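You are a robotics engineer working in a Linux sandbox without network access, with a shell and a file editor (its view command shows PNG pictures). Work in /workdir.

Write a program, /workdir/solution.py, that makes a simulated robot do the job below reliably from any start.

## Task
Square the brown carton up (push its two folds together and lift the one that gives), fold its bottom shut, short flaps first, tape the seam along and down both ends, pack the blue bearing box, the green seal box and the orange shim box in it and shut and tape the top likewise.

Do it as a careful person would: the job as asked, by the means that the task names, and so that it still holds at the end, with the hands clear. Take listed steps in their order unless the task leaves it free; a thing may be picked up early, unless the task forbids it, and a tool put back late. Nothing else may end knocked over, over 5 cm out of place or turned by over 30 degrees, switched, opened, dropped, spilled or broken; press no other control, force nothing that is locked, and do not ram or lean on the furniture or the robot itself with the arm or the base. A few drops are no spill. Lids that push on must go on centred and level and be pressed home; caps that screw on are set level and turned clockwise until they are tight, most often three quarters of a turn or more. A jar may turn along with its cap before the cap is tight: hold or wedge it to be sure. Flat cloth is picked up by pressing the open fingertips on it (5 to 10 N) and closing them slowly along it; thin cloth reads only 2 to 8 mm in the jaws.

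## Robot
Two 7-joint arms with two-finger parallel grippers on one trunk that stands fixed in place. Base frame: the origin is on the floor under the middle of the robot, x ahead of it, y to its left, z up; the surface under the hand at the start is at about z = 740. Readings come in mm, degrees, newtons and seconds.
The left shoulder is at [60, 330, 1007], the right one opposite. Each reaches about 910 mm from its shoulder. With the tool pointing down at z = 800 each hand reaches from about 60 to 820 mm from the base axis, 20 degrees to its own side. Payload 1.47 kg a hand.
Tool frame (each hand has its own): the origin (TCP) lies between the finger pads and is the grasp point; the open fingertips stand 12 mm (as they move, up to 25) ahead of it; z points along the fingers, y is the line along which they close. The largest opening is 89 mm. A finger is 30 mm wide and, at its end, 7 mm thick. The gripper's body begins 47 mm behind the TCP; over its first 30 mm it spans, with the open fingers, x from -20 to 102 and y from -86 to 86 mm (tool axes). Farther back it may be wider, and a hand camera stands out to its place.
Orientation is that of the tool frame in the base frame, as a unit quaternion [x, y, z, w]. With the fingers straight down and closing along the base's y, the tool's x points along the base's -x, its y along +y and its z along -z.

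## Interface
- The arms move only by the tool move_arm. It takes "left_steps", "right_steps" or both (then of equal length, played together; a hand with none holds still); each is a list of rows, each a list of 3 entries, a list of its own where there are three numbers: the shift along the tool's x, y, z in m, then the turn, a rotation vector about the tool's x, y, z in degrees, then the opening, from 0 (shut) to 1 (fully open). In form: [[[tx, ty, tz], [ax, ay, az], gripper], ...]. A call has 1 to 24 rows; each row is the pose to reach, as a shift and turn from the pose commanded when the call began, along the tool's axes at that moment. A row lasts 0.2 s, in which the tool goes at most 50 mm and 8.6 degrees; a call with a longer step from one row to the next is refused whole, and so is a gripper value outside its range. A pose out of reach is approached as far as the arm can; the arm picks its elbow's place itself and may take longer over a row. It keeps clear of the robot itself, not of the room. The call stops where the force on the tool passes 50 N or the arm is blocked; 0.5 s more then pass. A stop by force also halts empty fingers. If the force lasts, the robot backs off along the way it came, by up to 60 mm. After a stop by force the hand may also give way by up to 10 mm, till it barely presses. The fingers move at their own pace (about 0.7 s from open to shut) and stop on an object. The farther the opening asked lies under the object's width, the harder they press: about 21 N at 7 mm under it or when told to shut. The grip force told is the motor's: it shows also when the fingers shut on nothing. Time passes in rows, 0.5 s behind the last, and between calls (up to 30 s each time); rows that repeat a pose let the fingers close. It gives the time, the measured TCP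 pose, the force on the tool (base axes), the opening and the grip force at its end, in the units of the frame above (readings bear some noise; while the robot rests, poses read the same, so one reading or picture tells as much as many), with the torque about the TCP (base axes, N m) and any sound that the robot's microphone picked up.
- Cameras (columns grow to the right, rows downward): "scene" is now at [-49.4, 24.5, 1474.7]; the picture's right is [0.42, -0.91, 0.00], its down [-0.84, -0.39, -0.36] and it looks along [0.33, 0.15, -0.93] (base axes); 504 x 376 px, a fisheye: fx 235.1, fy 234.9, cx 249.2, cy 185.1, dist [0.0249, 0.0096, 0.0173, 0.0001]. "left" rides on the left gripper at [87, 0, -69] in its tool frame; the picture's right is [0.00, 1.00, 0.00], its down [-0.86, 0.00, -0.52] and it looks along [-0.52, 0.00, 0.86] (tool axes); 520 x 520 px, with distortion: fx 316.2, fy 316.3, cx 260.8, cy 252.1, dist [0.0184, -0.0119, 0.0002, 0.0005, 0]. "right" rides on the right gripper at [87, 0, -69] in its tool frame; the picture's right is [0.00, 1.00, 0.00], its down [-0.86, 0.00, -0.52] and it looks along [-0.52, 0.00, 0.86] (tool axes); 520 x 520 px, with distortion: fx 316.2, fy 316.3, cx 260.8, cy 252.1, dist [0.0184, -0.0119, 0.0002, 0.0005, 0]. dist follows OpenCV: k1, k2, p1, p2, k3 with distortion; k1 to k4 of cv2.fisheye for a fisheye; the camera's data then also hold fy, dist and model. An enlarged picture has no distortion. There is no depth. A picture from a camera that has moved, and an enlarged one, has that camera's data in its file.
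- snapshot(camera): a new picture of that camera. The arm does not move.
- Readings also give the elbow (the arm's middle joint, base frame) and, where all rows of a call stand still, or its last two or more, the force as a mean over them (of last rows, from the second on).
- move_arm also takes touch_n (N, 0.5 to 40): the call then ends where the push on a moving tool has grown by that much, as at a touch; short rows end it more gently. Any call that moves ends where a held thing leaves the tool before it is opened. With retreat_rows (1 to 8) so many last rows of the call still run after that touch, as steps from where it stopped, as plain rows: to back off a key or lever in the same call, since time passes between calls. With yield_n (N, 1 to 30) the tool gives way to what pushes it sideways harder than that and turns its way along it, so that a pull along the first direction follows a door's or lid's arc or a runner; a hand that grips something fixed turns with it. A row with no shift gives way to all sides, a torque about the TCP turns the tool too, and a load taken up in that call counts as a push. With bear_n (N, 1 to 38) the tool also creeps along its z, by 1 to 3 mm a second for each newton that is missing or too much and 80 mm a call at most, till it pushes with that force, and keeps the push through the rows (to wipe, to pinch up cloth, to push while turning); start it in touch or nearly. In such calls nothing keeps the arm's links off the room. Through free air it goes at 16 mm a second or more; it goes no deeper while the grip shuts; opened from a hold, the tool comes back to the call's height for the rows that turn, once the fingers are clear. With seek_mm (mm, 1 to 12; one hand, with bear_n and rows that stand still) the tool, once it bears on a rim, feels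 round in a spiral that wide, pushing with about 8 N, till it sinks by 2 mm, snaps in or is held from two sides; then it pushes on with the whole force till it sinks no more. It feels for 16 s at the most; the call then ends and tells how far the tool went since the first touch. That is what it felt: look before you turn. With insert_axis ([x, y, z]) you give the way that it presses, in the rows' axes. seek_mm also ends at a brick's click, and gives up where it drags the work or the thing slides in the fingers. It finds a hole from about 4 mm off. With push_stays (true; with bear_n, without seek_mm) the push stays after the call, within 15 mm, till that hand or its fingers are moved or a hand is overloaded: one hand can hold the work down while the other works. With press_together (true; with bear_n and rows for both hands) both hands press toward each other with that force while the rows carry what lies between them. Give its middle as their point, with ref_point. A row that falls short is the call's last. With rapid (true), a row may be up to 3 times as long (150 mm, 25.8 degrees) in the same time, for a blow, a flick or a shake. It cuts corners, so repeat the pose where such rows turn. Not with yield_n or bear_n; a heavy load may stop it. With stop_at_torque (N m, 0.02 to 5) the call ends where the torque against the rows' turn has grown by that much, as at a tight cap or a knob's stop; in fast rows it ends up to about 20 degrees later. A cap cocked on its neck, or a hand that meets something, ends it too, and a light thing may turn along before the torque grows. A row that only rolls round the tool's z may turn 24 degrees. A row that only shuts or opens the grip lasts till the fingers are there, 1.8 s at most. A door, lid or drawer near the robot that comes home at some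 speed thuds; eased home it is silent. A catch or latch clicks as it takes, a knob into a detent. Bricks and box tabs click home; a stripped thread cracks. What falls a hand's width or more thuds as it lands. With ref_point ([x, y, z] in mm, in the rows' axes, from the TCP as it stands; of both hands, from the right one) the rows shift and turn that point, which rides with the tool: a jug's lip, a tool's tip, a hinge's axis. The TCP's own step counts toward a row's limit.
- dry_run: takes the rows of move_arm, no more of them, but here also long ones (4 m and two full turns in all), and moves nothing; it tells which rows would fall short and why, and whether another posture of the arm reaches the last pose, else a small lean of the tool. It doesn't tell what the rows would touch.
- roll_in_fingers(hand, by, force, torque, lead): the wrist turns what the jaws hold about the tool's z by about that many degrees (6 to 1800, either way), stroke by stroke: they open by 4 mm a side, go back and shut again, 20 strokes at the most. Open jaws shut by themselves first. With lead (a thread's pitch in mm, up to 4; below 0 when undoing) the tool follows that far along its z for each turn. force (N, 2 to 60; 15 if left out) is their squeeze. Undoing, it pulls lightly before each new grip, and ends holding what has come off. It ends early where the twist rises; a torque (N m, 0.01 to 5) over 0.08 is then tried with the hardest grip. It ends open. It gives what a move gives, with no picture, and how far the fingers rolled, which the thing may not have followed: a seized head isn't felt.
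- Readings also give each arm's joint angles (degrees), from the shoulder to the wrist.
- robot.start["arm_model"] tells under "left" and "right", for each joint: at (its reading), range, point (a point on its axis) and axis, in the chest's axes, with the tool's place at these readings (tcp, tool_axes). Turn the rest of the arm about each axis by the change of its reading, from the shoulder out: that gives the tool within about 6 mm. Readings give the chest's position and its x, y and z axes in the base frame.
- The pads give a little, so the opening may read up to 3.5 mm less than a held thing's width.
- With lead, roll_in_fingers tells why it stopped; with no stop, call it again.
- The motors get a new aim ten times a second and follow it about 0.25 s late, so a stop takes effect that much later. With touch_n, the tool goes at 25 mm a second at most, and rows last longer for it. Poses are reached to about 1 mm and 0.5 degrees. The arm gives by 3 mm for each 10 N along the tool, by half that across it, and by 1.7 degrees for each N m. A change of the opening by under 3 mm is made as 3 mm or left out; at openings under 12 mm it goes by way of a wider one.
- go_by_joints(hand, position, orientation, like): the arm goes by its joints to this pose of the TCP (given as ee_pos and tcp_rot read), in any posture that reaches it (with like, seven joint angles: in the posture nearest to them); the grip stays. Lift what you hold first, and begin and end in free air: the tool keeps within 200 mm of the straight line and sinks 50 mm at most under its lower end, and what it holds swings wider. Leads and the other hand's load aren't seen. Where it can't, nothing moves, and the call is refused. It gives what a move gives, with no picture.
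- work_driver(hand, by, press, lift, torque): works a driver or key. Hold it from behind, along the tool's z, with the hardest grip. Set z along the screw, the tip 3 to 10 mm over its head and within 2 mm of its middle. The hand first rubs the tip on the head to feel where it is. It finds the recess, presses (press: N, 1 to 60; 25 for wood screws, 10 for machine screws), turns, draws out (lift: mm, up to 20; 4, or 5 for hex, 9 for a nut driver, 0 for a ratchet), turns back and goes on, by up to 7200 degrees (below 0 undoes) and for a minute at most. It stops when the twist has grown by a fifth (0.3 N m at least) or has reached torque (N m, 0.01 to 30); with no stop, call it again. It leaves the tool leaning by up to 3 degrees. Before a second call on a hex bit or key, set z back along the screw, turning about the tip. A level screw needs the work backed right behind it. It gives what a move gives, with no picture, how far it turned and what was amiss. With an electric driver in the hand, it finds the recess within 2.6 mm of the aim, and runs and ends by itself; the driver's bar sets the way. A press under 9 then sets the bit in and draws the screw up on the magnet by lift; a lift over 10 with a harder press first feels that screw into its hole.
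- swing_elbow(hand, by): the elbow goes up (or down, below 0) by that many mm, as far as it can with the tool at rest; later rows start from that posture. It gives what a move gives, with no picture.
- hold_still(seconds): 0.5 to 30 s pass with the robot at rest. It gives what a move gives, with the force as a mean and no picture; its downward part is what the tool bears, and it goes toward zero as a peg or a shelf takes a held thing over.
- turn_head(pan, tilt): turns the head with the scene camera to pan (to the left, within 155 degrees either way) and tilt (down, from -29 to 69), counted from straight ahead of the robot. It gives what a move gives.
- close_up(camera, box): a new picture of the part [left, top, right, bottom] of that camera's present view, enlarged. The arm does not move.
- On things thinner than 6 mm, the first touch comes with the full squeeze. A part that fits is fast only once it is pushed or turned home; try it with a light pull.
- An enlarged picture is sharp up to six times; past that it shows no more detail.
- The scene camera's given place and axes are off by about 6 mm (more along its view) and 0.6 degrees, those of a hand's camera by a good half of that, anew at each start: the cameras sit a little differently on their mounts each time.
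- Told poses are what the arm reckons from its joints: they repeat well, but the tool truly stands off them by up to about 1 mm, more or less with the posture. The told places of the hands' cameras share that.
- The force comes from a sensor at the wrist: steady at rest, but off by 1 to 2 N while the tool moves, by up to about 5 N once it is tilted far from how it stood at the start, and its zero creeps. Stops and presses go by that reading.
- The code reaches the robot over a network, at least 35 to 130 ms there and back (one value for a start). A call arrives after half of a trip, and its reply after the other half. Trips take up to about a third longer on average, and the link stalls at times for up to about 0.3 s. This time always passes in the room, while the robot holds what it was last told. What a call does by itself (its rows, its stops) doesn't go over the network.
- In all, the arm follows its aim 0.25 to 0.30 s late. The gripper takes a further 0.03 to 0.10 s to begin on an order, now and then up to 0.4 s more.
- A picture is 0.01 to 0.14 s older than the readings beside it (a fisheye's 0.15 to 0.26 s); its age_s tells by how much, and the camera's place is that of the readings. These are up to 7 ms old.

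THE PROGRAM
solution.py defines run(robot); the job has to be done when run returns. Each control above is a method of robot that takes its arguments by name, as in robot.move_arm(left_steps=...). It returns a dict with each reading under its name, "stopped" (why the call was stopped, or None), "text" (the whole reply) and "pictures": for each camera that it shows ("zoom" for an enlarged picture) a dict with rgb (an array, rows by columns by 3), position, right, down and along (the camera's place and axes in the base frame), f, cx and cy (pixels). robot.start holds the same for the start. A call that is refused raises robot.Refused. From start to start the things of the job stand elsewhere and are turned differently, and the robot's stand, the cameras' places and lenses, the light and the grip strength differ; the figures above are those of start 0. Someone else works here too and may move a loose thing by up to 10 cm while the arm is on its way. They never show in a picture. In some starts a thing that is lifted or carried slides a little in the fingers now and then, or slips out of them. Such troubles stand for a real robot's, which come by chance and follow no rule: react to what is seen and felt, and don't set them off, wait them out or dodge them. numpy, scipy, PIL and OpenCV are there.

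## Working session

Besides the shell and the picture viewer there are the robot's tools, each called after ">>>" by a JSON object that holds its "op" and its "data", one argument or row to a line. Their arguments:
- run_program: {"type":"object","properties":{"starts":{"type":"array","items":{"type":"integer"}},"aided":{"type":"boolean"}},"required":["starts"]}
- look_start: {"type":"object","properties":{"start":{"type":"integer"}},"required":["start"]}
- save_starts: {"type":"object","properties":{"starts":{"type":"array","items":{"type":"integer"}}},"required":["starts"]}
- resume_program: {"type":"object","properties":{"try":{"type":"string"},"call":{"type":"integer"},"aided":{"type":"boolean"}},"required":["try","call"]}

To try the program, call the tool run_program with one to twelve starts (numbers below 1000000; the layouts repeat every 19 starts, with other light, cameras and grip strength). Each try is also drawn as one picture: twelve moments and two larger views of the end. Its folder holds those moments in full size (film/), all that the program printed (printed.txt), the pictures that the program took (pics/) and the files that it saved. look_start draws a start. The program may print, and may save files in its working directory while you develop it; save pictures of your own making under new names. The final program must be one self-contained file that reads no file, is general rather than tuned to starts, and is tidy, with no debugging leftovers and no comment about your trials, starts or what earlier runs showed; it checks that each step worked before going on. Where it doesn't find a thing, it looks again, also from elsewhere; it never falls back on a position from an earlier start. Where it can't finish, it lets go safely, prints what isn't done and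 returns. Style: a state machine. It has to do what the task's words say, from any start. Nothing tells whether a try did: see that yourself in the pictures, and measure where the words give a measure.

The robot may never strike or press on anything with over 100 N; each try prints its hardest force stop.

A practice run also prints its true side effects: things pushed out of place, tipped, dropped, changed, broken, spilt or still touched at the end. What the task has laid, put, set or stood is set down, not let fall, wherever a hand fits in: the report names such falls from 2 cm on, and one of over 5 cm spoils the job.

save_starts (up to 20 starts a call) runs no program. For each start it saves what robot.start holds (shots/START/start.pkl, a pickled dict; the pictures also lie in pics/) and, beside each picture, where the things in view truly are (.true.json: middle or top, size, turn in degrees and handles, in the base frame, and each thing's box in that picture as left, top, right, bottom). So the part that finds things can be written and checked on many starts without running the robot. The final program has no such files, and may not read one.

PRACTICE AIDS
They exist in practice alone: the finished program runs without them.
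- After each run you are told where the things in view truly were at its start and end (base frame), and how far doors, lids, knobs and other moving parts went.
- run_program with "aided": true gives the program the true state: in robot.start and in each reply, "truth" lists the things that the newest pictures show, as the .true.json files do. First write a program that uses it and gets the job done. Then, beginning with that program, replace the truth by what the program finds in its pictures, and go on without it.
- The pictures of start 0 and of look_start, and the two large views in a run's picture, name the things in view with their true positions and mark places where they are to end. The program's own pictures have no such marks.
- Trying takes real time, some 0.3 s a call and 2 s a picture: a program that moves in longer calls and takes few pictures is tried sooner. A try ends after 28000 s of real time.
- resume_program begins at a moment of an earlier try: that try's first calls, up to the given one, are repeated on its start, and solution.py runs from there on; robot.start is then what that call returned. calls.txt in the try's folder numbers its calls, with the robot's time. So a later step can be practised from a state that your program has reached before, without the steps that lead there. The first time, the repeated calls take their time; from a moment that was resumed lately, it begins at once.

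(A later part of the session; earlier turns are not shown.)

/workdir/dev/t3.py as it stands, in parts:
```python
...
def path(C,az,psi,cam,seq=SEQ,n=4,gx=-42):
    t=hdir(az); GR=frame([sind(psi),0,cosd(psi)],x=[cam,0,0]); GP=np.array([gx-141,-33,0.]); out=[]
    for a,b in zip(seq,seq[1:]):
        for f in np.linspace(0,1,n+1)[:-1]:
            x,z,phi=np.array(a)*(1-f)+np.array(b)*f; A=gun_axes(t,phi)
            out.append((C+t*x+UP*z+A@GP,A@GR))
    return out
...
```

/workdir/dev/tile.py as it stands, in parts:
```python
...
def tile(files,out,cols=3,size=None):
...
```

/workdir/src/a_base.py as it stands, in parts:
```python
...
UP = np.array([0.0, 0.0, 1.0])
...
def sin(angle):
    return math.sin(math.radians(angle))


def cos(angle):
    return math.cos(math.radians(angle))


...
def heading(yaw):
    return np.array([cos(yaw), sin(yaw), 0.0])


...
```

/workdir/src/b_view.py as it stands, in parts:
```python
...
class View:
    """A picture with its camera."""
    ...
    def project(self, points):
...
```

```bash
cd /workdir; cat dev/lib1.py dev/off.py dev/tile.py dev/film.py dev/lay.py; for r in 014 015 017 019; do echo "== $r"; sed -n '/^def run/,$p' runs/${r}_start14/solution.py; done
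```

```text
TZ=740.
def hdir(deg): return np.array([math.cos(math.radians(deg)),math.sin(math.radians(deg)),0])
def natural(h,p,R):
    w=p-R[:,2]*200; sy=330 if h=='left' else -330
    a=math.degrees(math.atan2(w[1]-sy,w[0]-60))
    return np.array([-a if h=='left' else a,10,0,100,0,70,0.])
def posture(k,h,poses,q0=None,verbose=False):
    best=None
    p,R=poses[0]
    for d3 in(0,-25,25,-55,55):
      for q5 in (0,-90,90):
        for q7 in(-120,0,120):
            q=natural(h,p,R); q[2]=d3; q[0]-=d3*0.7; q[4]=q5; q[6]=q7
            q,e=k.ik(p,R,q)
            if e>1: continue
            qs=[q]; m=k.margin(q)
            for pp,RR in poses[1:]:
                q2,e=k.ik(pp,RR,qs[-1]); qs.append(q2); m=min(m,k.margin(q2))
                if e>1: m=-99;break
            if m<0: continue
            el=min(k.fk(x)[2][3][2] for x in qs)
            wy=max(k.fk(x)[2][3][1] for x in qs) if h=='left' else 0
            cost=-min(m,15)*4-(el-1000)*0.15+max(0,wy-320)*3+abs(q[4])*0.2+abs(q[2])*0.3+(40 if q[5]<0 else 0)+(0 if q0 is None else np.abs(q-q0).max()*0.1)
            if best is None or cost<best[0]: best=(cost,q,m,el)
    if verbose: print('posture',best)
    return None if best is None else best[1]
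class Dev(Bot):
    def __init__(s,robot):
        super().__init__(robot)
        import pickle
        s.K={h:Kin(robot.start if 'arm_model' in robot.start else MODEL,h) for h in('left','right')}
    def goto(s,h,p,R,then=()):
        q=posture(s.K[h],h,[(np.array(p,float),R)]+list(then),np.array(s.r[h+'_joint angles']))
        return s.joints(h,p,R,q)
    def state(s,snap=False,tag=''):
        if snap: s.snap('scene')
        t=s.truth()
        now={(''.join(w[0] for w in n.split()[1:]) if 'wall' in n else n.split()[1][0]+n.split()[2][0].upper()):round(v['now']) for n,v in sorted(t.items()) if 'now' in v}
        c=t.get('c')
        if c: now['c']=([int(x) for x in c['centre']],c['yaw'],c['tilt'])
        old=getattr(s,'seen',{}); s.seen=dict(old)
        out=[]
            if k in('bw','rw'): continue
            if (v!=old.get(k) if k=='c' else abs(v-old.get(k,0))>=2): out.append(f'{k}={v}'); s.seen[k]=v
        print(' ',tag,' '.join(out))
        return t

    def look(s,h,target,direction,dist,right,half=43):
        p,R=cam_pose(target,direction,dist,right)
        s.move(**{h:[(s.P[h]+UP*max(0,960-s.P[h][2]),)]})
        s.goto(h,p+UP*100,R,[(p,R)])
        s.move(**{h:[(p,R)]})
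        pic=s.snap(h); c=project(pic,target)[0]
        return s.snap(h,box=[int(c[0]-half),int(c[1]-half),int(c[0]+half),int(c[1]+half)])
def lean(d,deg): return d*math.sin(math.radians(deg))-UP*math.cos(math.radians(deg))
def sind(a): return math.sin(math.radians(a))
def cosd(a): return math.cos(math.radians(a))
TIP=24
def tip(t,R,g=None): return (t-R[:,2]*TIP,R,g)
def tipz(g): return 24.3-54.4+math.sqrt(55**2-(g*44.45-8.2)**2)
def corner(c,R,g,side=-1): return (c-R[:,2]*tipz(g)-R[:,0]*15*side,R,g)
exec(''.join(open(f).read() for f in 'lib0.py kin.py cam.py model.py lib1.py fl.py gun.py gun2.py'.split()))
import sys
KR=Kin(MODEL,'right'); KL=Kin(MODEL,'left')
def balls(K,q,g=0.55):
    p,R,pts,ax=K.fk(q); B=[]
    for a,b,r,n in((pts[1],pts[2],55,6),(pts[2],pts[3],52,2),(pts[3],pts[4],48,8),(pts[4],pts[6],48,3),(pts[6],p-R[:,2]*90,42,3)):
        B+=[(*(a+(b-a)*f),r) for f in np.linspace(0,1,n)]
    w=40+40*g
    for l,r in(((0,w-10,-49),14),((0,10-w,-49),14),((0,30,-60),26),((0,-30,-60),26),((88,0,-78),22),((55,0,-85),18),((-40,0,-100),20),((0,g*44+4,8),16),((0,-g*44-4,8),16),((0,g*44+10,-18),16),((0,-g*44-10,-18),16)):
        B.append((*(p+R@np.array(l,float)),r))
    return np.array(B)
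def gunballs(c,A):
    L=[((x,19,0),16) for x in np.linspace(-145,0,8)]+[((35+35*cosd(k),-8+35*sind(k),0),33) for k in range(0,360,45)]+[((110,35,0),32),((130,0,0),30)]
    return np.array([(*(c+A@(np.array(l,float)-[141,52,0])),r) for l,r in L])
def dist(A,B):
    return (np.linalg.norm(A[:,None,:3]-B[None,:,:3],axis=2)-A[:,None,3]-B[None,:,3]).min()
SEQ=[(-150,-55,-40),(-125,-55,-40),(-125,0,-40),(-113,12,-15),(-85,12,-5),(-60,12,5),(-30,12,8),(0,12,10),(25,12,15),(50,12,20),(80,12,30),(113,12,40),(113,12,55),(125,0,58),(125,-30,58),(125,-60,58),(125,-60,48),(125,-60,38),(160,-60,38)]
def stroke(C,t,psi=12,seq=SEQ):
    set_grip(psi); q=np.array([-40.6,29.8,22.7,121.1,-65.0,-59.3,57.3]); out=[]; last=np.array((-190,60,-35))
    for s in seq:
        for f in np.linspace(0,1,5)[1:]:
            x,z,phi=last*(1-f)+np.array(s)*f; q,e=KR.ik(*gun_pose(C+t*x+UP*z,t,phi),q,iters=20)
        last=np.array(s); out.append((q,balls(KR,q,.25),gunballs(C+t*x+UP*z,gun_axes(t,phi))))
    return out
def interp(P,step=15,astep=3):
    out=[P[0]]
    for (p0,R0),(p1,R1) in zip(P,P[1:]):
        k=max(1,math.ceil(np.linalg.norm(p1-p0)/step),math.ceil(ang(R0,R1)/astep)); rv=Rot.from_matrix(R0.T@R1).as_rotvec()
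        out+=[(p0+(p1-p0)*j/k,R0@Rot.from_rotvec(rv*j/k).as_matrix()) for j in range(1,k+1)]
    return out
def sim(q,P,K=KR):
    out=[]
    for a,b in zip([K.fk(q)[:2]]+P,P):
        for p,R in interp([a,b])[1:]: q,e=K.ik(p,R,q,iters=12)
        out.append((q,e))
    return out
def swiv(K,q):
    P=K.fk(q)[2]; d=unit(P[4]-P[1]); e=P[3]-P[1]; e=unit(e-d*(e@d)); u=unit(UP-d*d[2])
    return math.degrees(math.atan2(np.cross(u,e)@d,u@e))
def swing(K,q,sw):
    p,R=K.fk(q)[:2]
    for i in range(200):
        d=sw-swiv(K,q)
        if abs(d)<0.5: break
        pc,Rc,pts,axs=K.fk(q); J=np.vstack([np.cross(axs,pc-pts).T/200,axs.T]); n=np.linalg.svd(J)[2][-1]
        if (swiv(K,q+n*0.1)-swiv(K,q))*d<0: n=-n
        q,e=K.ik(p,R,q+n*min(1.5,abs(d)))
    return q
import sys, glob
from PIL import Image, ImageDraw
def tile(files,out,cols=3,size=None):
    ims=[Image.open(f).convert('RGB') for f in files]
    if size: ims=[i.resize((int(i.width*size/max(i.size)),int(i.height*size/max(i.size))),Image.LANCZOS) for i in ims]
    w=max(i.width for i in ims);h=max(i.height for i in ims)
    cols=min(cols,len(ims)); rows=(len(ims)+cols-1)//cols
    W=Image.new('RGB',(w*cols,h*rows))
    for k,(i,f) in enumerate(zip(ims,files)):
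        W.paste(i,(w*(k%cols),h*(k//cols)))
        d=ImageDraw.Draw(W); d.rectangle([w*(k%cols),h*(k//cols),w*(k%cols)+110,h*(k//cols)+12],fill='black'); d.text((w*(k%cols)+2,h*(k//cols)),f.split('/')[-1][:-4],fill='yellow')
    W.save(out)
if __name__=='__main__':
    import argparse
    a=argparse.ArgumentParser(); a.add_argument('files',nargs='+'); a.add_argument('-c',type=int,default=3); a.add_argument('-s',type=int); a.add_argument('-o',default='/tmp/t.png')
    a=a.parse_args(); tile(a.files,a.o,a.c,a.s)
import sys,glob
from PIL import Image, ImageDraw
d=sorted(glob.glob('/workdir/runs/*'))[-1]
a,b=int(sys.argv[1]),int(sys.argv[2])
fs=sorted(glob.glob(d+'/film/*'))[a:b]
box=tuple(int(x) for x in sys.argv[3].split(',')) if len(sys.argv)>3 else (120,40,520,340)
w,h=box[2]-box[0],box[3]-box[1]; k=480/w
cols=min(3,len(fs)); W=Image.new('RGB',(480*cols,int(h*k)*((len(fs)+cols-1)//cols)))
for i,f in enumerate(fs):
    m=Image.open(f).crop(box).resize((480,int(h*k)),Image.LANCZOS); ImageDraw.Draw(m).text((2,2),f.split('/')[-1],fill='yellow'); W.paste(m,(480*(i%cols),int(h*k)*(i//cols)))
W.save('/tmp/t.png')
import json,glob,numpy as np,pickle
def layout(i):
    T={}
    for f in sorted(glob.glob(f'/workdir/shots/{i}/pics/*.true.json')):
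        for t in json.load(open(f))['things']: T[t['name']]=t
    return T
if __name__=='__main__':
  for i in range(19):
    T=layout(i); st=pickle.load(open(f'/workdir/shots/{i}/start.pkl','rb'))
    f=lambda n:(lambda t:'%4d,%4d,%4d'%(t['centre'][0],t['centre'][1],t['yaw']) if t else '   -,   -,   -')(T.get(n))
    print('%2d'%i,'c',f('brown carton'),'|leaf',f('carton leaflet'),'|gun',f('red tape gun'),'|b',f('blue bearing box'),'|g',f('green seal box'),'|o',f('orange shim box'),np.round(st['left_elbow'][:2]))
== 014
def run(robot):
    b=Dev(robot); b.quiet=True
    b.call('turn_head',pan=0,tilt=50)
    u=hdir(-88)
    square(b,np.array([520,-17,TZ]),u,134,2)
    t=b.truth(); C=(np.array(t['c']['centre'])+t['c back wall']['centre'])/2
    turn(b,C,np.array([480,-20,0.]),u,u,(78,124))
== 015
def run(robot):
    b=Dev(robot); b.quiet=True
    u=hdir(-88); b.snap('scene')
    t=b.truth(); C=(np.array(t['c']['centre'])+t['c back wall']['centre'])/2
    turn(b,C,np.array([480,-40,0.]),u,hdir(-90),(78,124))
== 017
def run(robot):
    b=Dev(robot); b.quiet=True
    u=hdir(-89); C=np.array([480,-40,912.]); b.snap('scene')
    P=lambda f,gap=0,r=50:[flap_pose(C-d*111.5,d,f,r,gap) for d in(u,-u)]
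    cur=70
    for top in(147,155,165,175,185):
        both(b,[P(f) for f in np.linspace(cur,top,8)],step=10,hold=3); say(b,'at',top)
        F=np.linalg.norm(b.r['right_wrist_force'])
        both(b,[P(f,2) for f in np.linspace(top,65,8)],step=10,hold=3); say(b,'back')
        if F>9: break
== 019
def run(robot):
    b=Dev(robot); b.quiet=True; b.snap('scene')
    u=hdir(-88); v=np.cross(UP,u); C=np.array([477,-39,912.])
    P=lambda f,gap=0:[long_pose(C,d,f,45,gap) for d in(-v,v)]
    b.move(left=[(b.P['left']+UP*110,)],right=[(b.P['right']+UP*110,)])
    both(b,[[(p+UP*70,R,g) for p,R,g in P(0,25)],P(0,25)]); say(b,'pre'); joints(b)
    for seq in((0,10,20,30,45),(55,65,75),(82,88),(92,),(96,),(100,)):
        both(b,[P(f) for f in seq],step=10,hold=3); say(b,seq[-1])
        if b.r['left_wrist_force'][2]>10: break
    b.snap('scene',box=[190,90,330,230])
    both(b,[P(f,3) for f in (85,70,55,40,30)],step=10,hold=3); say(b,'back')
    b.snap('scene',box=[190,90,330,230])
```

```bash
cd /workdir; python3 dev/lay.py; python3 - <<'E'
import pickle,sys
sys.path.insert(0,'dev')
d=pickle.load(open('runs/034_start14/survey.pkl','rb'))
for k,v in d['truth'].items(): print(k,{a:b for a,b in v.items() if a not in('name',)})
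from PIL import Image
import numpy as np
names=['scene','sl','sc','sr','lhigh','rhigh','blue','green','orange','gun','lready','rready']
import tile
fs=[]
for n in names:
    Image.fromarray(d[n]['pic']['rgb']).save(f'/tmp/{n}.png'); fs.append(f'/tmp/{n}.png')
tile.tile(fs,'/tmp/t.png',4,400)
E
```

```text
 0 c  600, -51,-120 |leaf  903, -39, -87 |gun  505,-498,  15 |b  419, 307,-114 |g  444,  88, 119 |o  585, 159, -59 [ 62. 367.]
 1 c  505,  18,-107 |leaf    -,   -,   - |gun  583,-304,  20 |b  410, 292,  84 |g  500, 332,-115 |o  577, 206, 119 [ -4. 447.]
 2 c  496, -37,-109 |leaf  767, -61, -93 |gun  597,-416,  -2 |b  374, 179, 140 |g  487, 236,-167 |o  544, 140, 170 [ 15. 357.]
 3 c  564,   4, -98 |leaf    -,   -,   - |gun  512,-388,  34 |b  443, 229, -41 |g  569, 328,-156 |o  713, 203,-141 [ 17. 416.]
 4 c  544,  38, -91 |leaf    -,   -,   - |gun  542,-341,   6 |b  386, 246, -25 |g  575, 293,  99 |o  679, 225,-179 [ -9. 410.]
 5 c  556, -81, -66 |leaf    -,   -,   - |gun  620,-419, -11 |b  531,  98, 171 |g  635, 176, 133 |o  438, 214,  21 [  7. 361.]
 6 c  603, -71, -89 |leaf    -,   -,   - |gun  624,-440,  30 |b  460, 271,-137 |g  624, 149, 150 |o  592, 276, 139 [ 18. 352.]
 7 c  505, -75, -80 |leaf    -,   -,   - |gun    -,   -,   - |b  554, 125,   9 |g  646, 228,  81 |o  693, 128,  15 [ 71. 361.]
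 8 c  628,   0,-109 |leaf    -,   -,   - |gun  642,-345,  -4 |b  638, 174,   8 |g  739, 250,  32 |o  563, 217,  98 [ 32. 402.]
 9 c  456, -63, -10 |leaf    -,   -,   - |gun  571,-485,  -1 |b  387, 248,-105 |g  553, 281,  39 |o  668, 219,  30 [ -1. 364.]
10 c    -,   -,   - |leaf    -,   -,   - |gun  564,-451,  10 |b  468, 260, -16 |g  560, 262,  -2 |o  446, 172,-180 [ -3. 366.]
11 c  541, -38,-111 |leaf    -,   -,   - |gun    -,   -,   - |b  706, 132,-129 |g  577, 288,-122 |o  529, 139, 140 [ 13. 359.]
12 c  534, -51, -95 |leaf    -,   -,   - |gun  617,-420, -11 |b  511, 130,  89 |g  433, 217,  10 |o  718, 233,   6 [ 20. 354.]
13 c  370, -40, -67 |leaf    -,   -,   - |gun  440,-404,   5 |b  626, 182,   3 |g  427, 187, -26 |o  548,  94,  20 [ 33. 368.]
14 c  520, -17, -88 |leaf  822, -24, -75 |gun  534,-492,   1 |b  411, 273,  81 |g  598, 271,  84 |o  378, 175, 175 [ 57. 366.]
15 c  377, -39, -58 |leaf  725,-113, -90 |gun    -,   -,   - |b  345, 159,-159 |g  335, 287, -83 |o  518, 276, -87 [-31. 357.]
16 c  569, -44,-105 |leaf    -,   -,   - |gun  571,-428,  35 |b  480, 201, -86 |g  657, 290,  38 |o  753, 139, -90 [ 23. 353.]
17 c  602, -97, -73 |leaf    -,   -,   - |gun  628,-457,   0 |b  409,  40,  16 |g  515, 238,-113 |o  510, 135,-170 [ 34. 368.]
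18 c  441, -46, -80 |leaf    -,   -,   - |gun    -,   -,   - |b  606, 235, 142 |g  475, 188, -46 |o  737, 124,-136 [ 75. 339.]
brown carton {'centre': [520.0, -17.0, 742.0], 'size': [220.0, 96.0, 4.0], 'yaw': -88.0, 'tilt': 0, 'foot_top_z': [740.0, 743.0]}
blue bearing box {'centre': [411.0, 273.0, 758.0], 'size': [56.0, 56.0, 36.0], 'yaw': 81.0, 'tilt': 0, 'foot_top_z': [740.0, 776.0]}
brown carton inside {'top': [478.0, -19.0, 818.0], 'size': [208.0, 138.0], 'yaw': -88.0}
green seal box {'centre': [598.0, 271.0, 750.0], 'size': [75.0, 58.0, 20.0], 'yaw': 84.0, 'tilt': 0, 'foot_top_z': [740.0, 760.0]}
orange shim box {'centre': [378.0, 175.0, 752.0], 'size': [70.0, 48.0, 24.0], 'yaw': 175.0, 'tilt': 0, 'foot_top_z': [740.0, 764.0]}
red tape gun {'centre': [534.0, -492.0, 769.0], 'size': [307.0, 125.0, 58.0], 'yaw': 1.0, 'tilt': 0, 'foot_top_z': [740.0, 798.0], 'handles': [[441.0, -512.0, 769.0]]}
brown carton left bottom flap {'centre': [436.0, 14.0, 748.0], 'handles': [[407.0, -11.0, 749.0]], 'moves': 'turns', 'axis': [0.04, -1.0, 0.03], 'pivot': [474.0, 16.0, 748.0], 'now': 0.0, 'shut_open': [90.0, 0.0]}
brown carton left wall {'centre': [518.0, 18.0, 748.0], 'moves': 'turns', 'axis': [-1.0, -0.04, 0.0], 'pivot': [521.0, -57.0, 749.0], 'now': 2.0, 'shut_open': [90.0, 0.0]}
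brown carton right bottom flap {'centre': [445.0, -206.0, 744.0], 'handles': [[414.0, -183.0, 744.0]], 'moves': 'turns', 'axis': [-0.04, 1.0, -0.03], 'pivot': [483.0, -204.0, 744.0], 'now': -0.0, 'shut_open': [90.0, 0.0]}
brown carton back wall {'centre': [526.0, -167.0, 751.0], 'moves': 'turns', 'axis': [-1.0, -0.04, 0.0], 'pivot': [530.0, -277.0, 749.0], 'now': 178.0, 'shut_open': [90.0, 0.0]}
brown carton back top flap {'centre': [612.0, -164.0, 751.0], 'handles': [[642.0, -162.0, 751.0]], 'moves': 'turns', 'axis': [-0.04, 1.0, 0.0], 'pivot': [574.0, -165.0, 751.0], 'now': 0.0, 'shut_open': [90.0, 0.0]}
brown carton back bottom flap {'centre': [440.0, -171.0, 751.0], 'handles': [[411.0, -207.0, 751.0]], 'moves': 'turns', 'axis': [0.04, -1.0, 0.0], 'pivot': [478.0, -169.0, 751.0], 'now': 0.0, 'shut_open': [90.0, 0.0]}
brown carton left top flap {'centre': [601.0, 21.0, 748.0], 'handles': [[630.0, 22.0, 748.0]], 'moves': 'turns', 'axis': [-0.04, 1.0, -0.03], 'pivot': [562.0, 20.0, 748.0], 'now': 0.0, 'shut_open': [90.0, 0.0]}
brown carton front top flap {'centre': [606.0, -14.0, 742.0], 'handles': [[636.0, -13.0, 742.0]], 'moves': 'turns', 'axis': [0.04, -1.0, 0.0], 'pivot': [568.0, -15.0, 742.0], 'now': 0.0, 'shut_open': [90.0, 0.0]}
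brown carton front bottom flap {'centre': [433.0, -21.0, 742.0], 'handles': [[402.0, 14.0, 742.0]], 'moves': 'turns', 'axis': [-0.04, 1.0, 0.0], 'pivot': [472.0, -19.0, 742.0], 'now': 0.0, 'shut_open': [90.0, 0.0]}
carton leaflet {'centre': [822.0, -24.0, 873.0], 'size': [420.0, 193.0, 265.0], 'yaw': -75.0, 'tilt': 0, 'foot_top_z': [740.0, 1005.0]}
brown carton right wall {'centre': [527.0, -202.0, 744.0], 'moves': 'turns', 'axis': [-1.0, -0.04, 0.0], 'pivot': [524.0, -127.0, 743.0], 'now': 2.0, 'shut_open': [90.0, 0.0]}
brown carton right top flap {'centre': [610.0, -199.0, 744.0], 'handles': [[639.0, -198.0, 744.0]], 'moves': 'turns', 'axis': [0.04, -1.0, 0.03], 'pivot': [571.0, -200.0, 744.0], 'now': -0.0, 'shut_open': [90.0, 0.0]}
```

View /tmp/t.png

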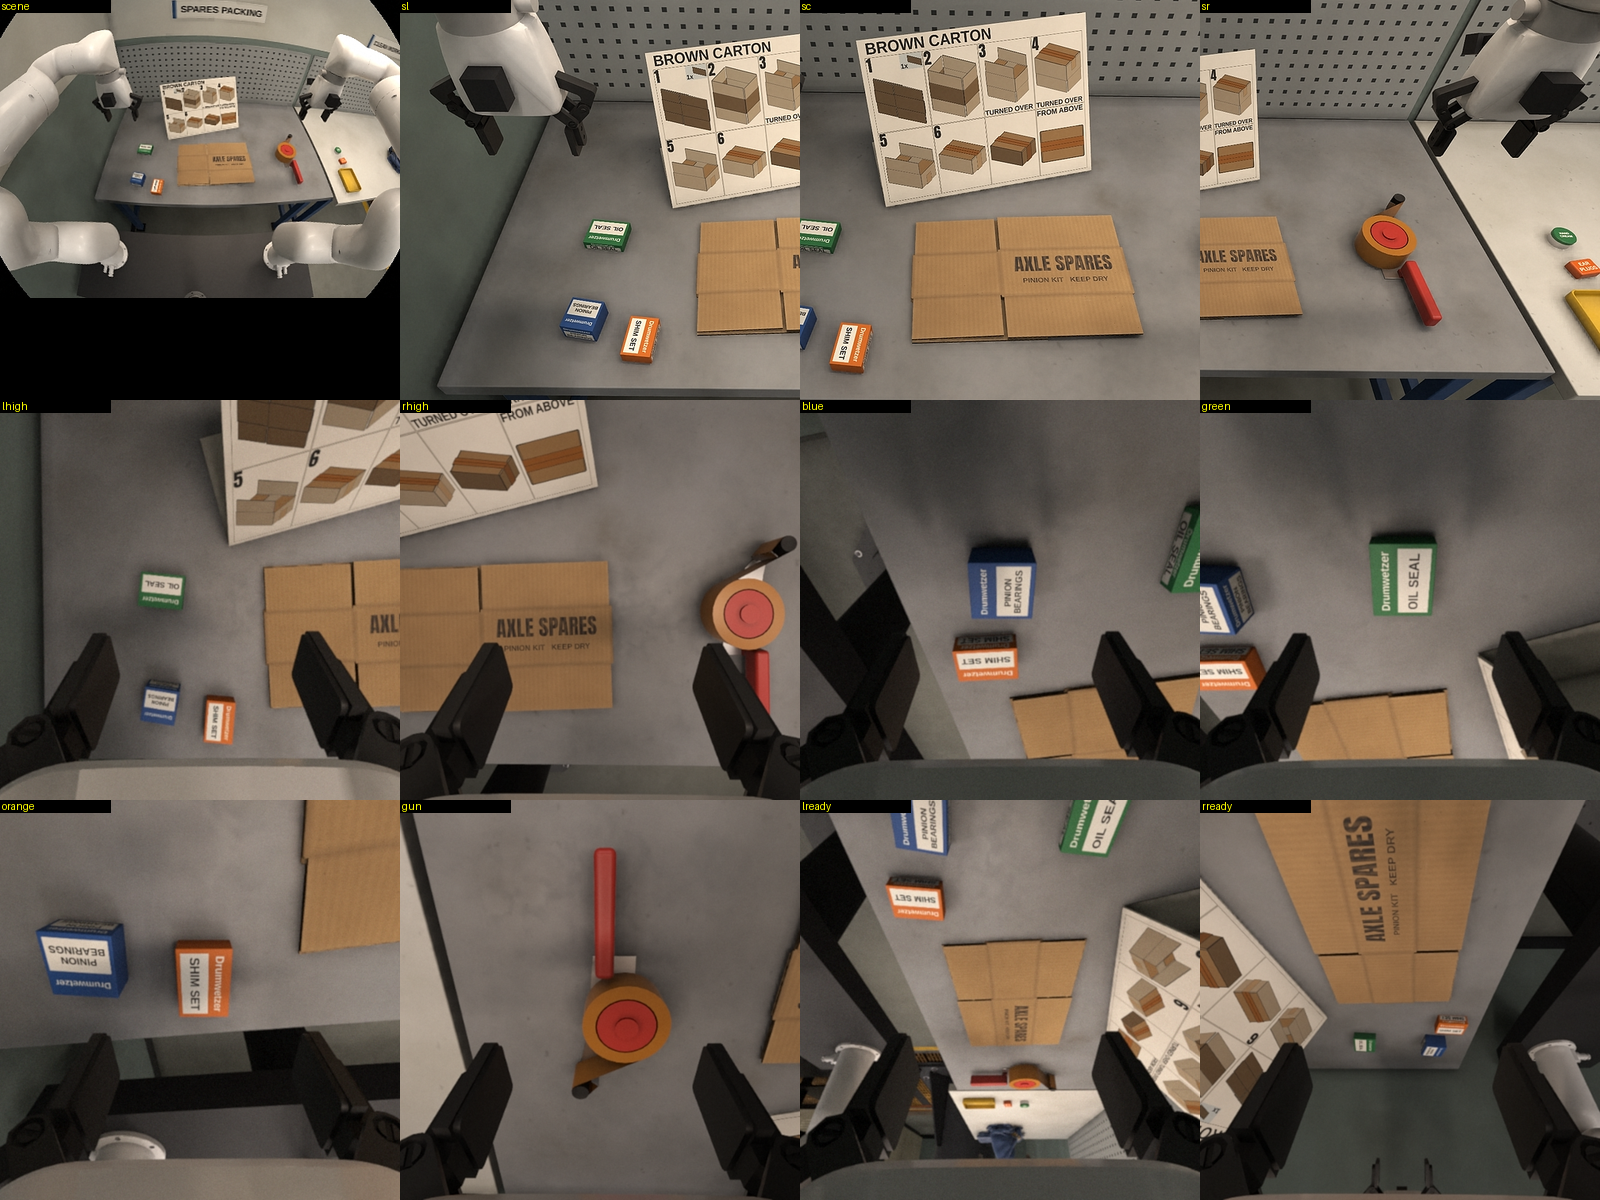

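```bash
cd /workdir; cat > dev/sv.py <<'E'
import pickle,glob,json,numpy as np
def surveys():
    out={}
    for f in sorted(glob.glob('/workdir/runs/03[234]_start*/survey.pkl')):
        out[int(f.split('start')[1].split('/')[0])]=pickle.load(open(f,'rb'))
    return dict(sorted(out.items()))
E
python3 - <<'E'
import sys; sys.path.insert(0,'dev')
from sv import *
import cv2
S=surveys()
W=np.full((4*330,5*400,3),255,np.uint8)
for k,(i,d) in enumerate(S.items()):
    T=d['truth']; ox,oy=(k%5)*400,(k//5)*330
    P=lambda x,y:(int(ox+165-y*0.33),int(oy+370-x*0.33))
    def rect(c,yaw,sx,sy,col):
        a=np.radians(yaw); u=np.array([np.cos(a),np.sin(a)]); v=np.array([-u[1],u[0]])
        cv2.polylines(W,[np.array([P(*(c+u*sx/2*s+v*sy/2*t)) for s,t in((1,1),(1,-1),(-1,-1),(-1,1))])],True,col,1)
    for n,col in(('carton leaflet',(0,0,0)),('red tape gun',(0,0,255)),('blue bearing box',(255,0,0)),('green seal box',(0,150,0)),('orange shim box',(0,140,255))):
        t=T.get(n)
        if t: rect(np.array(t['centre'][:2]),t['yaw'],t['size'][0],t['size'][1],col)
    t=T['brown carton']; a=np.radians(t['yaw']); u=np.array([np.cos(a),np.sin(a)])
    F=np.array(t['centre'][:2])+75*u
    rect(F,t['yaw'],370,248,(30,80,140)); cv2.line(W,P(*F),P(*(F+u*150)),(30,80,140),1)
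    rect(np.array([495,-65]),-90,370,248,(200,200,200)); cv2.circle(W,P(540,-530),3,(200,0,200))
    cv2.putText(W,str(i),(ox+5,oy+20),0,0.6,(0,0,0)); cv2.rectangle(W,(ox,oy),(ox+399,oy+329),(150,150,150))
    L=T.get('carton leaflet'); g=T['red tape gun']
    print(i,'F',F.round(),t['yaw'],'leaf',L and (L['centre'],L['yaw'],L['size']),'gun',g['centre'][:2],g['yaw'])
cv2.imwrite('/tmp/t.png',W)
E
```

```text
0 F [ 562. -116.] -120.0 leaf ([903.0, -39.0, 873.0], -87.0, [420.0, 193.0, 265.0]) gun [505.0, -498.0] 15.0
1 F [483. -54.] -107.0 leaf ([836.0, 56.0, 873.0], -81.0, [420.0, 193.0, 265.0]) gun [583.0, -304.0] 20.0
2 F [ 472. -108.] -109.0 leaf ([767.0, -61.0, 873.0], -93.0, [420.0, 193.0, 265.0]) gun [597.0, -416.0] -2.0
3 F [554. -70.] -98.0 leaf ([907.0, -42.0, 873.0], -87.0, [420.0, 193.0, 265.0]) gun [512.0, -388.0] 34.0
5 F [ 587. -150.] -66.0 leaf ([941.0, -30.0, 873.0], -82.0, [420.0, 193.0, 265.0]) gun [620.0, -419.0] -11.0
6 F [ 604. -146.] -89.0 leaf ([972.0, -94.0, 873.0], -88.0, [420.0, 193.0, 265.0]) gun [624.0, -440.0] 30.0
7 F [ 518. -149.] -80.0 leaf ([998.0, 10.0, 873.0], -95.0, [420.0, 193.0, 265.0]) gun [591.0, -488.0] 9.0
8 F [604. -71.] -109.0 leaf ([997.0, -105.0, 873.0], -94.0, [420.0, 193.0, 265.0]) gun [642.0, -345.0] -4.0
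9 F [530. -76.] -10.0 leaf ([865.0, -95.0, 873.0], -90.0, [420.0, 193.0, 265.0]) gun [571.0, -485.0] -1.0
10 F [554. -35.] -175.0 leaf ([919.0, -115.0, 873.0], -90.0, [420.0, 193.0, 265.0]) gun [564.0, -451.0] 10.0
11 F [ 514. -108.] -111.0 leaf ([957.0, -81.0, 873.0], -88.0, [420.0, 193.0, 265.0]) gun [672.0, -430.0] -7.0
13 F [ 399. -109.] -67.0 leaf ([847.0, -160.0, 873.0], -82.0, [420.0, 193.0, 265.0]) gun [440.0, -404.0] 5.0
14 F [523. -92.] -88.0 leaf ([822.0, -24.0, 873.0], -75.0, [420.0, 193.0, 265.0]) gun [534.0, -492.0] 1.0
15 F [ 417. -103.] -58.0 leaf ([725.0, -113.0, 873.0], -90.0, [420.0, 193.0, 265.0]) gun [446.0, -420.0] 8.0
16 F [ 550. -116.] -105.0 leaf ([914.0, -65.0, 873.0], -90.0, [420.0, 193.0, 265.0]) gun [571.0, -428.0] 35.0
17 F [ 624. -169.] -73.0 leaf ([872.0, 9.0, 873.0], -78.0, [420.0, 193.0, 265.0]) gun [628.0, -457.0] 0.0
18 F [ 454. -120.] -80.0 leaf None gun [615.0, -490.0] 17.0
```

View /tmp/t.png

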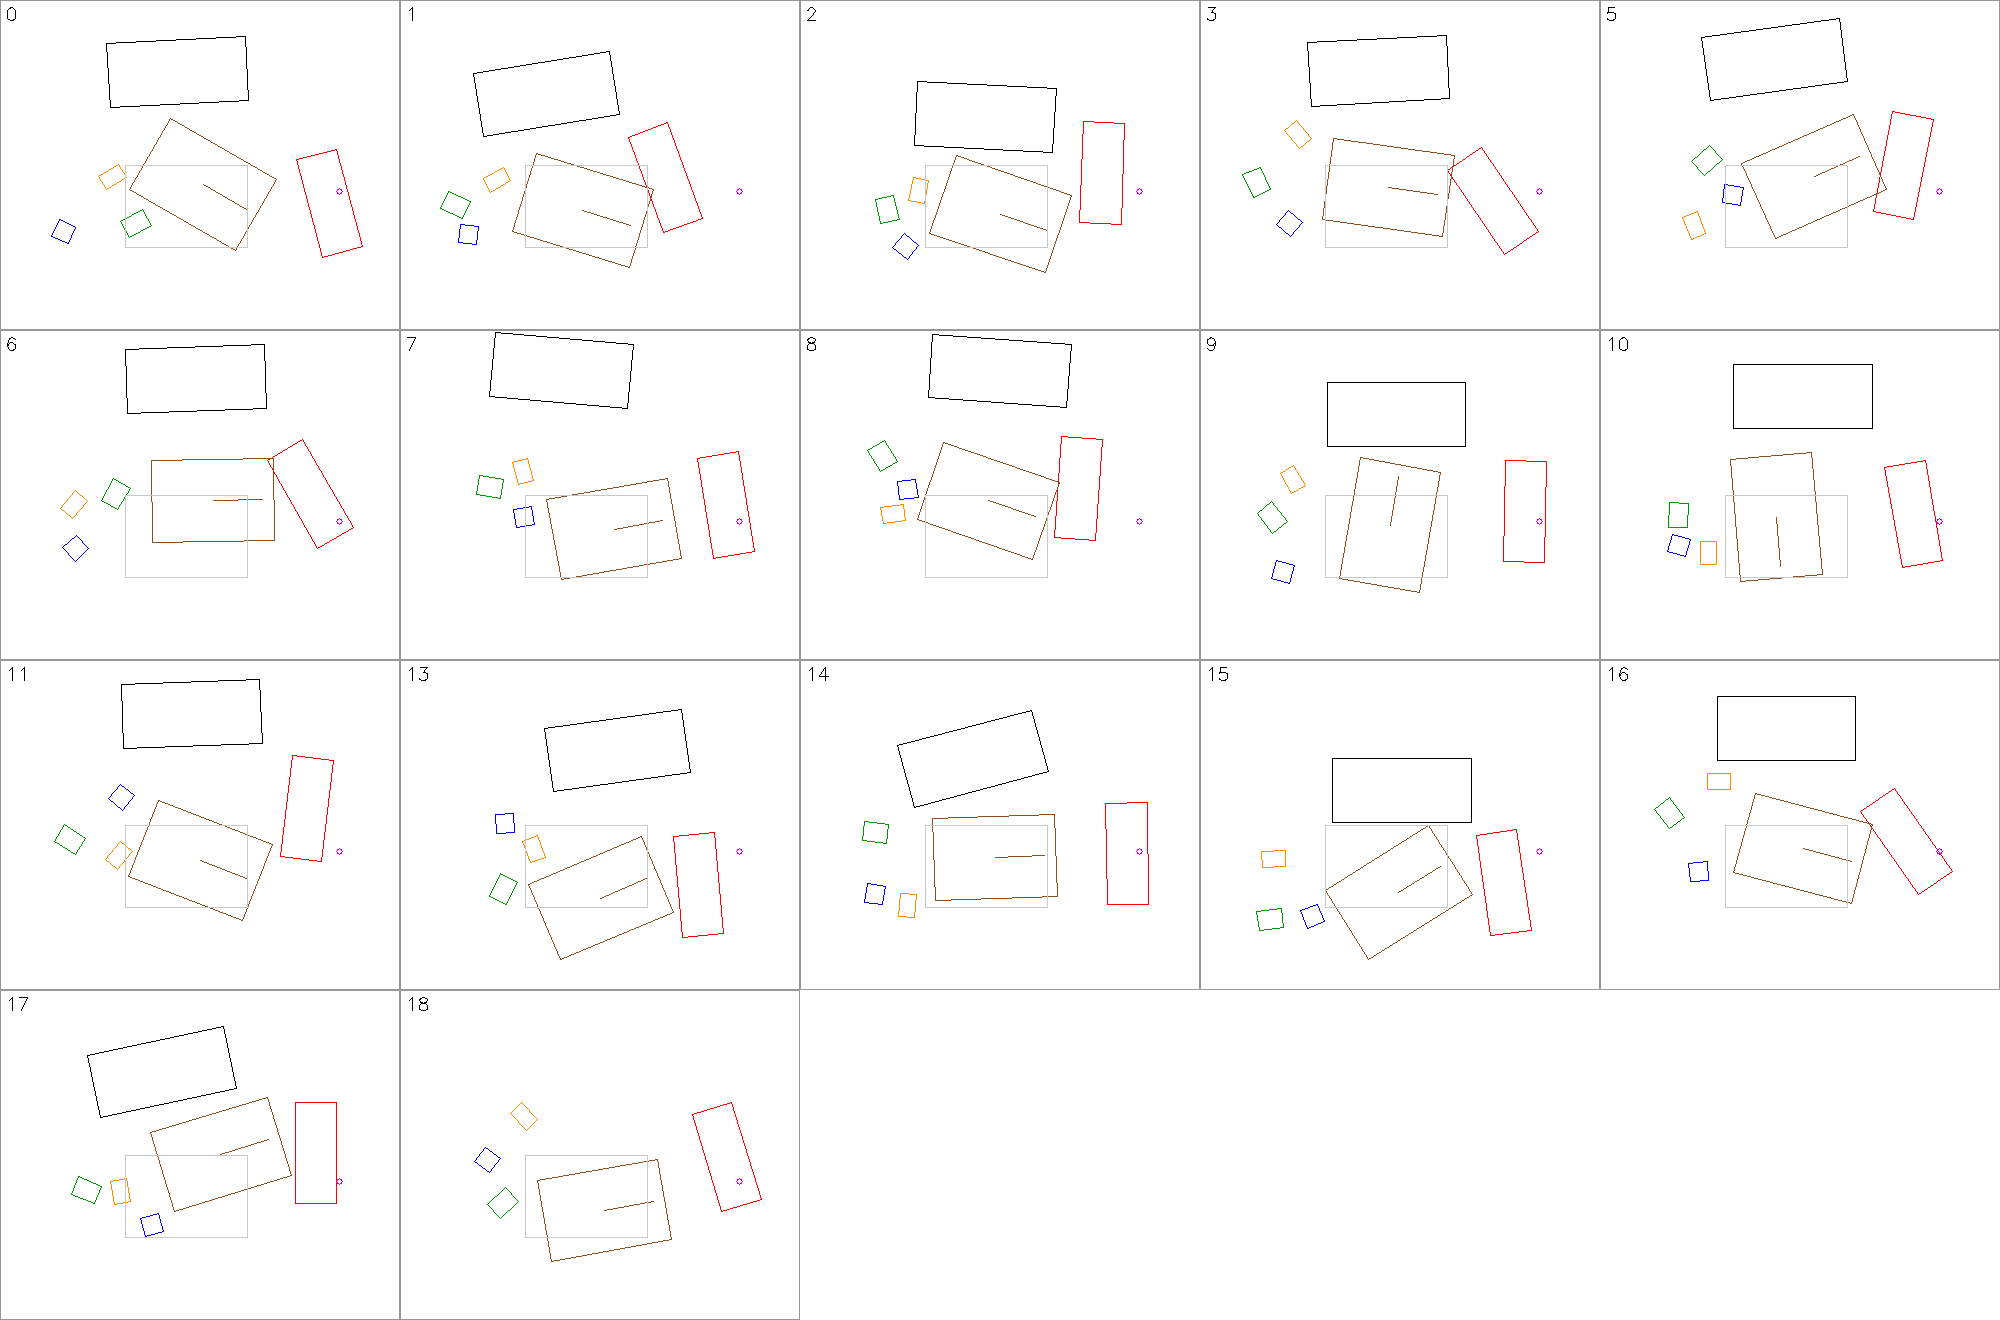

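```bash
cd /workdir; python3 - <<'E'
import sys; sys.path.insert(0,'dev')
from sv import *
import cv2
S=surveys()
ims=[cv2.resize(d['scene']['pic']['rgb'][70:290,90:490],(400,220)) for d in S.values()]
ims+= [ims[0]*0]*(20-len(ims))
W=np.vstack([np.hstack(ims[i:i+4]) for i in range(0,20,4)])
cv2.imwrite('/tmp/t.png',W[...,::-1])
print(S[0]['sc']['pic']['rgb'].shape,{k:v for k,v in S[0]['sc']['pic'].items() if k!='rgb'})
E
```

```text
(504, 504, 3) {'position': array([-2.1100e+01,  1.0000e-01,  1.4977e+03]), 'right': array([ 0.0013, -1.    ,  0.    ]), 'down': array([-0.7654, -0.001 , -0.6436]), 'along': array([ 0.6436,  0.0008, -0.7654]), 'f': 678.1, 'cx': 215.2, 'cy': 286.0, 'age_s': 0.178}
```

View /tmp/t.png

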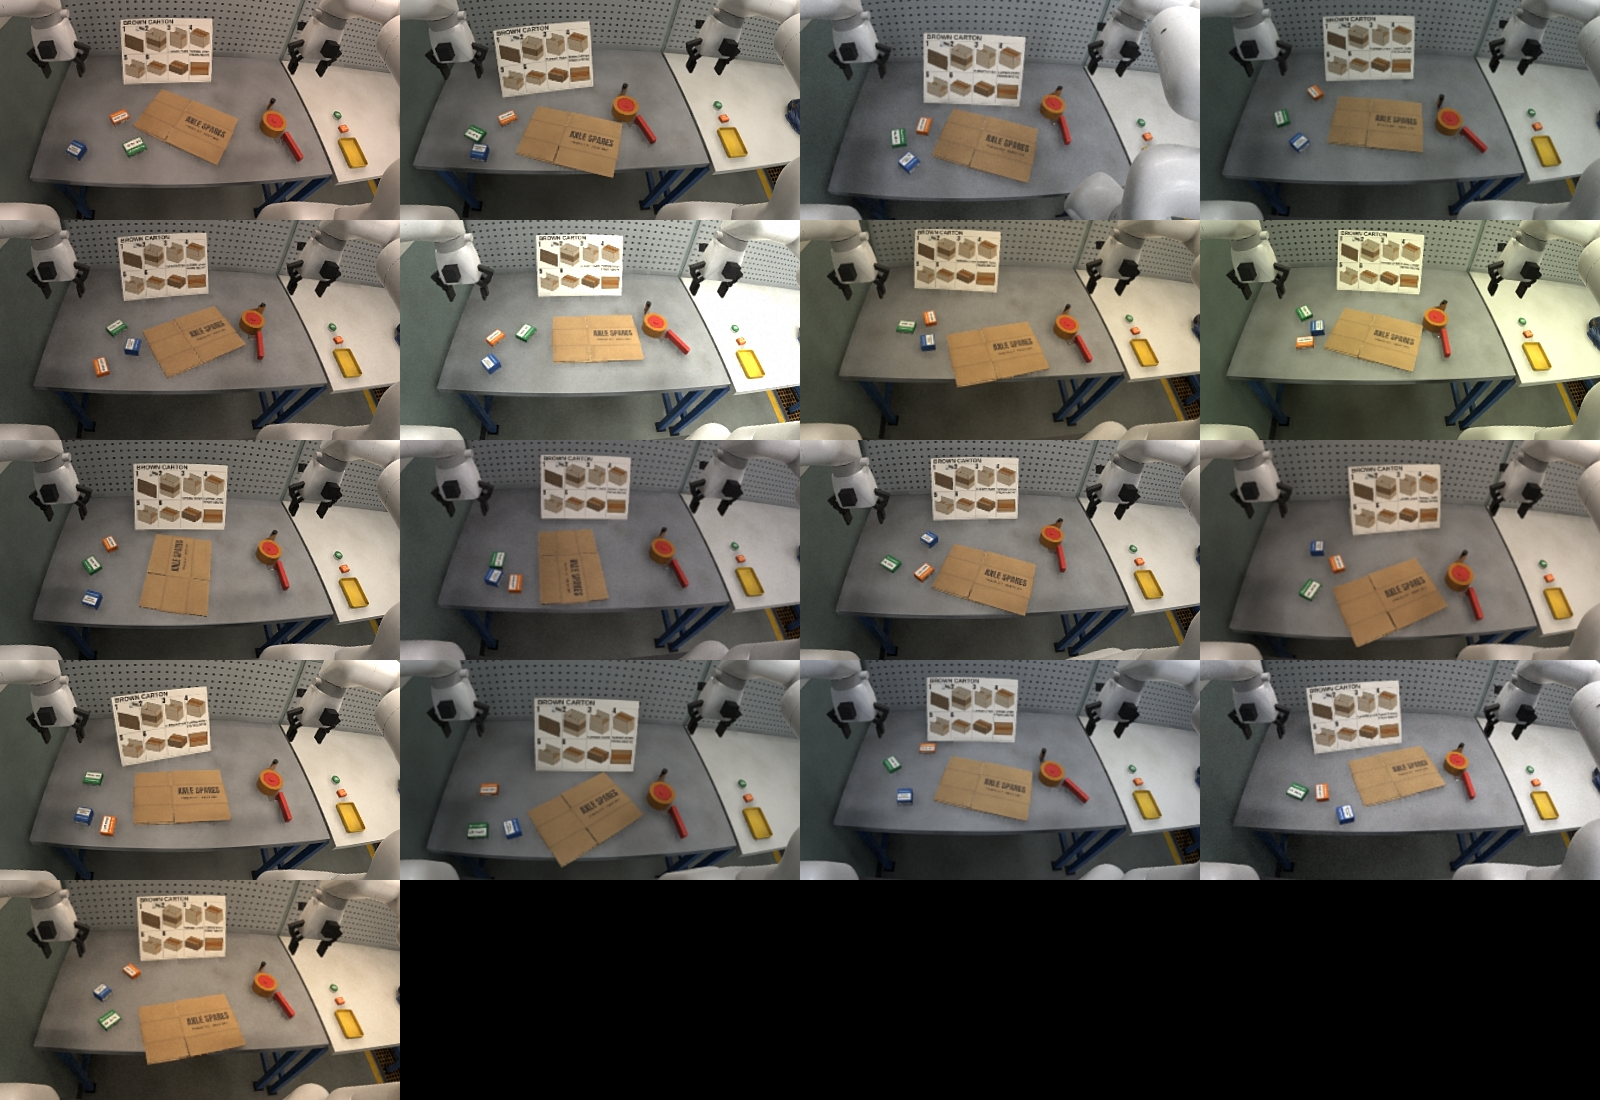

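```bash
cd /workdir; cat > dev/p0.py <<'E'
import sys; sys.path.insert(0,'/workdir/dev')
from sv import *
exec(open('/workdir/src/a_base.py').read()+open('/workdir/src/b_view.py').read())
S=surveys()
def chroma(rgb):
    L=np.log(cv2.GaussianBlur(rgb.astype(np.float32),(0,0),0.8)+10)
    c=np.stack([L[...,0]-L[...,1],L[...,2]-L[...,1]],-1)
    s=c[::4,::4][(L[::4,::4,1]>4)&(L[::4,::4].max(-1)<5.55)]
    g=np.zeros(2)
    for r in(0.25,0.12,0.07,0.05):
        g=np.median(s[np.linalg.norm(s-g,axis=1)<r],0)
    return c-g,g,L
if __name__=='__main__':
  W=np.full((900,1800,3),255,np.uint8)
  for side,names in enumerate((('sl','sc','sr'),('lhigh','rhigh','blue','green','orange','gun'))):
    for i,d in S.items():
        T=d['truth']; gs=[]
        for n in names:
            if n not in d: continue
            v=View(d[n]['pic'],np.zeros(3)); c,g,L=chroma(v.rgb); gs.append(g.round(2))
            for nm,col in(('brown carton',(30,80,140)),('red tape gun',(0,0,255)),('blue bearing box',(255,0,0)),('green seal box',(0,150,0)),('orange shim box',(0,160,255))):
                t=T[nm]; u=heading(t['yaw']); w=np.cross(UP,u); C=np.array(t['centre']); sx,sy,sz=t['size']
                if nm=='brown carton': C=C+75*u+UP*6; sx,sy=340,220
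                if nm=='red tape gun': C=C+35*u+8*w; sx=sy=80; sz=56
                R=np.random.rand(60,2)-.5
                P=v.project(C+UP*sz/2+R[:,:1]*u*sx*.95+R[:,1:]*w*sy*.95).astype(int)
                P=P[(P>=0).all(1)&(P<500).all(1)]
                for x,y in P:
                    a,b=c[y,x]; cv2.circle(W,(int(side*900+400+a*350),int(450-b*350)),1,col,-1)
        print(i,*gs)
    for k in np.arange(-1,1.5,.2):
        cv2.line(W,(int(side*900+400+k*350),440),(int(side*900+400+k*350),460),(0,0,0)); cv2.line(W,(side*900+390,int(450-k*350)),(side*900+410,int(450-k*350)),(0,0,0))
  cv2.imwrite('/tmp/t.png',cv2.resize(W,None,fx=.75,fy=.75,interpolation=cv2.INTER_AREA))
E
python3 dev/p0.py | sed -n '1,4p;18,23p'
```

```text
0 [ 0.09 -0.06] [ 0.1  -0.06] [ 0.1  -0.07]
1 [ 0.02 -0.04] [ 0.03 -0.05] [ 0.03 -0.05]
2 [-0.02  0.02] [-0.01  0.02] [-0.01  0.01]
3 [-0.05 -0.01] [-0.04 -0.01] [-0.04 -0.02]
0 [ 0.06 -0.06] [ 0.05 -0.05] [ 0.06 -0.05] [ 0.06 -0.05] [ 0.06 -0.06] [ 0.05 -0.05]
1 [ 0.01 -0.05] [ 0.03 -0.05] [ 0.01 -0.05] [ 0.01 -0.04] [ 0.02 -0.05] [ 0.03 -0.05]
2 [-0.05  0.06] [0.01 0.01] [-0.05  0.06] [-0.05  0.06] [-0.05  0.06] [0.01 0.01]
3 [-0.02 -0.02] [-0.01 -0.02] [-0.02 -0.02] [-0.02 -0.02] [-0.02 -0.02] [-0.01 -0.02]
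5 [ 0.03 -0.03] [ 0.03 -0.04] [ 0.03 -0.03] [ 0.03 -0.03] [ 0.03 -0.03]
6 [ 0.02 -0.06] [ 0.03 -0.07] [ 0.01 -0.06] [ 0.02 -0.06] [ 0.01 -0.06] [ 0.03 -0.07]
```

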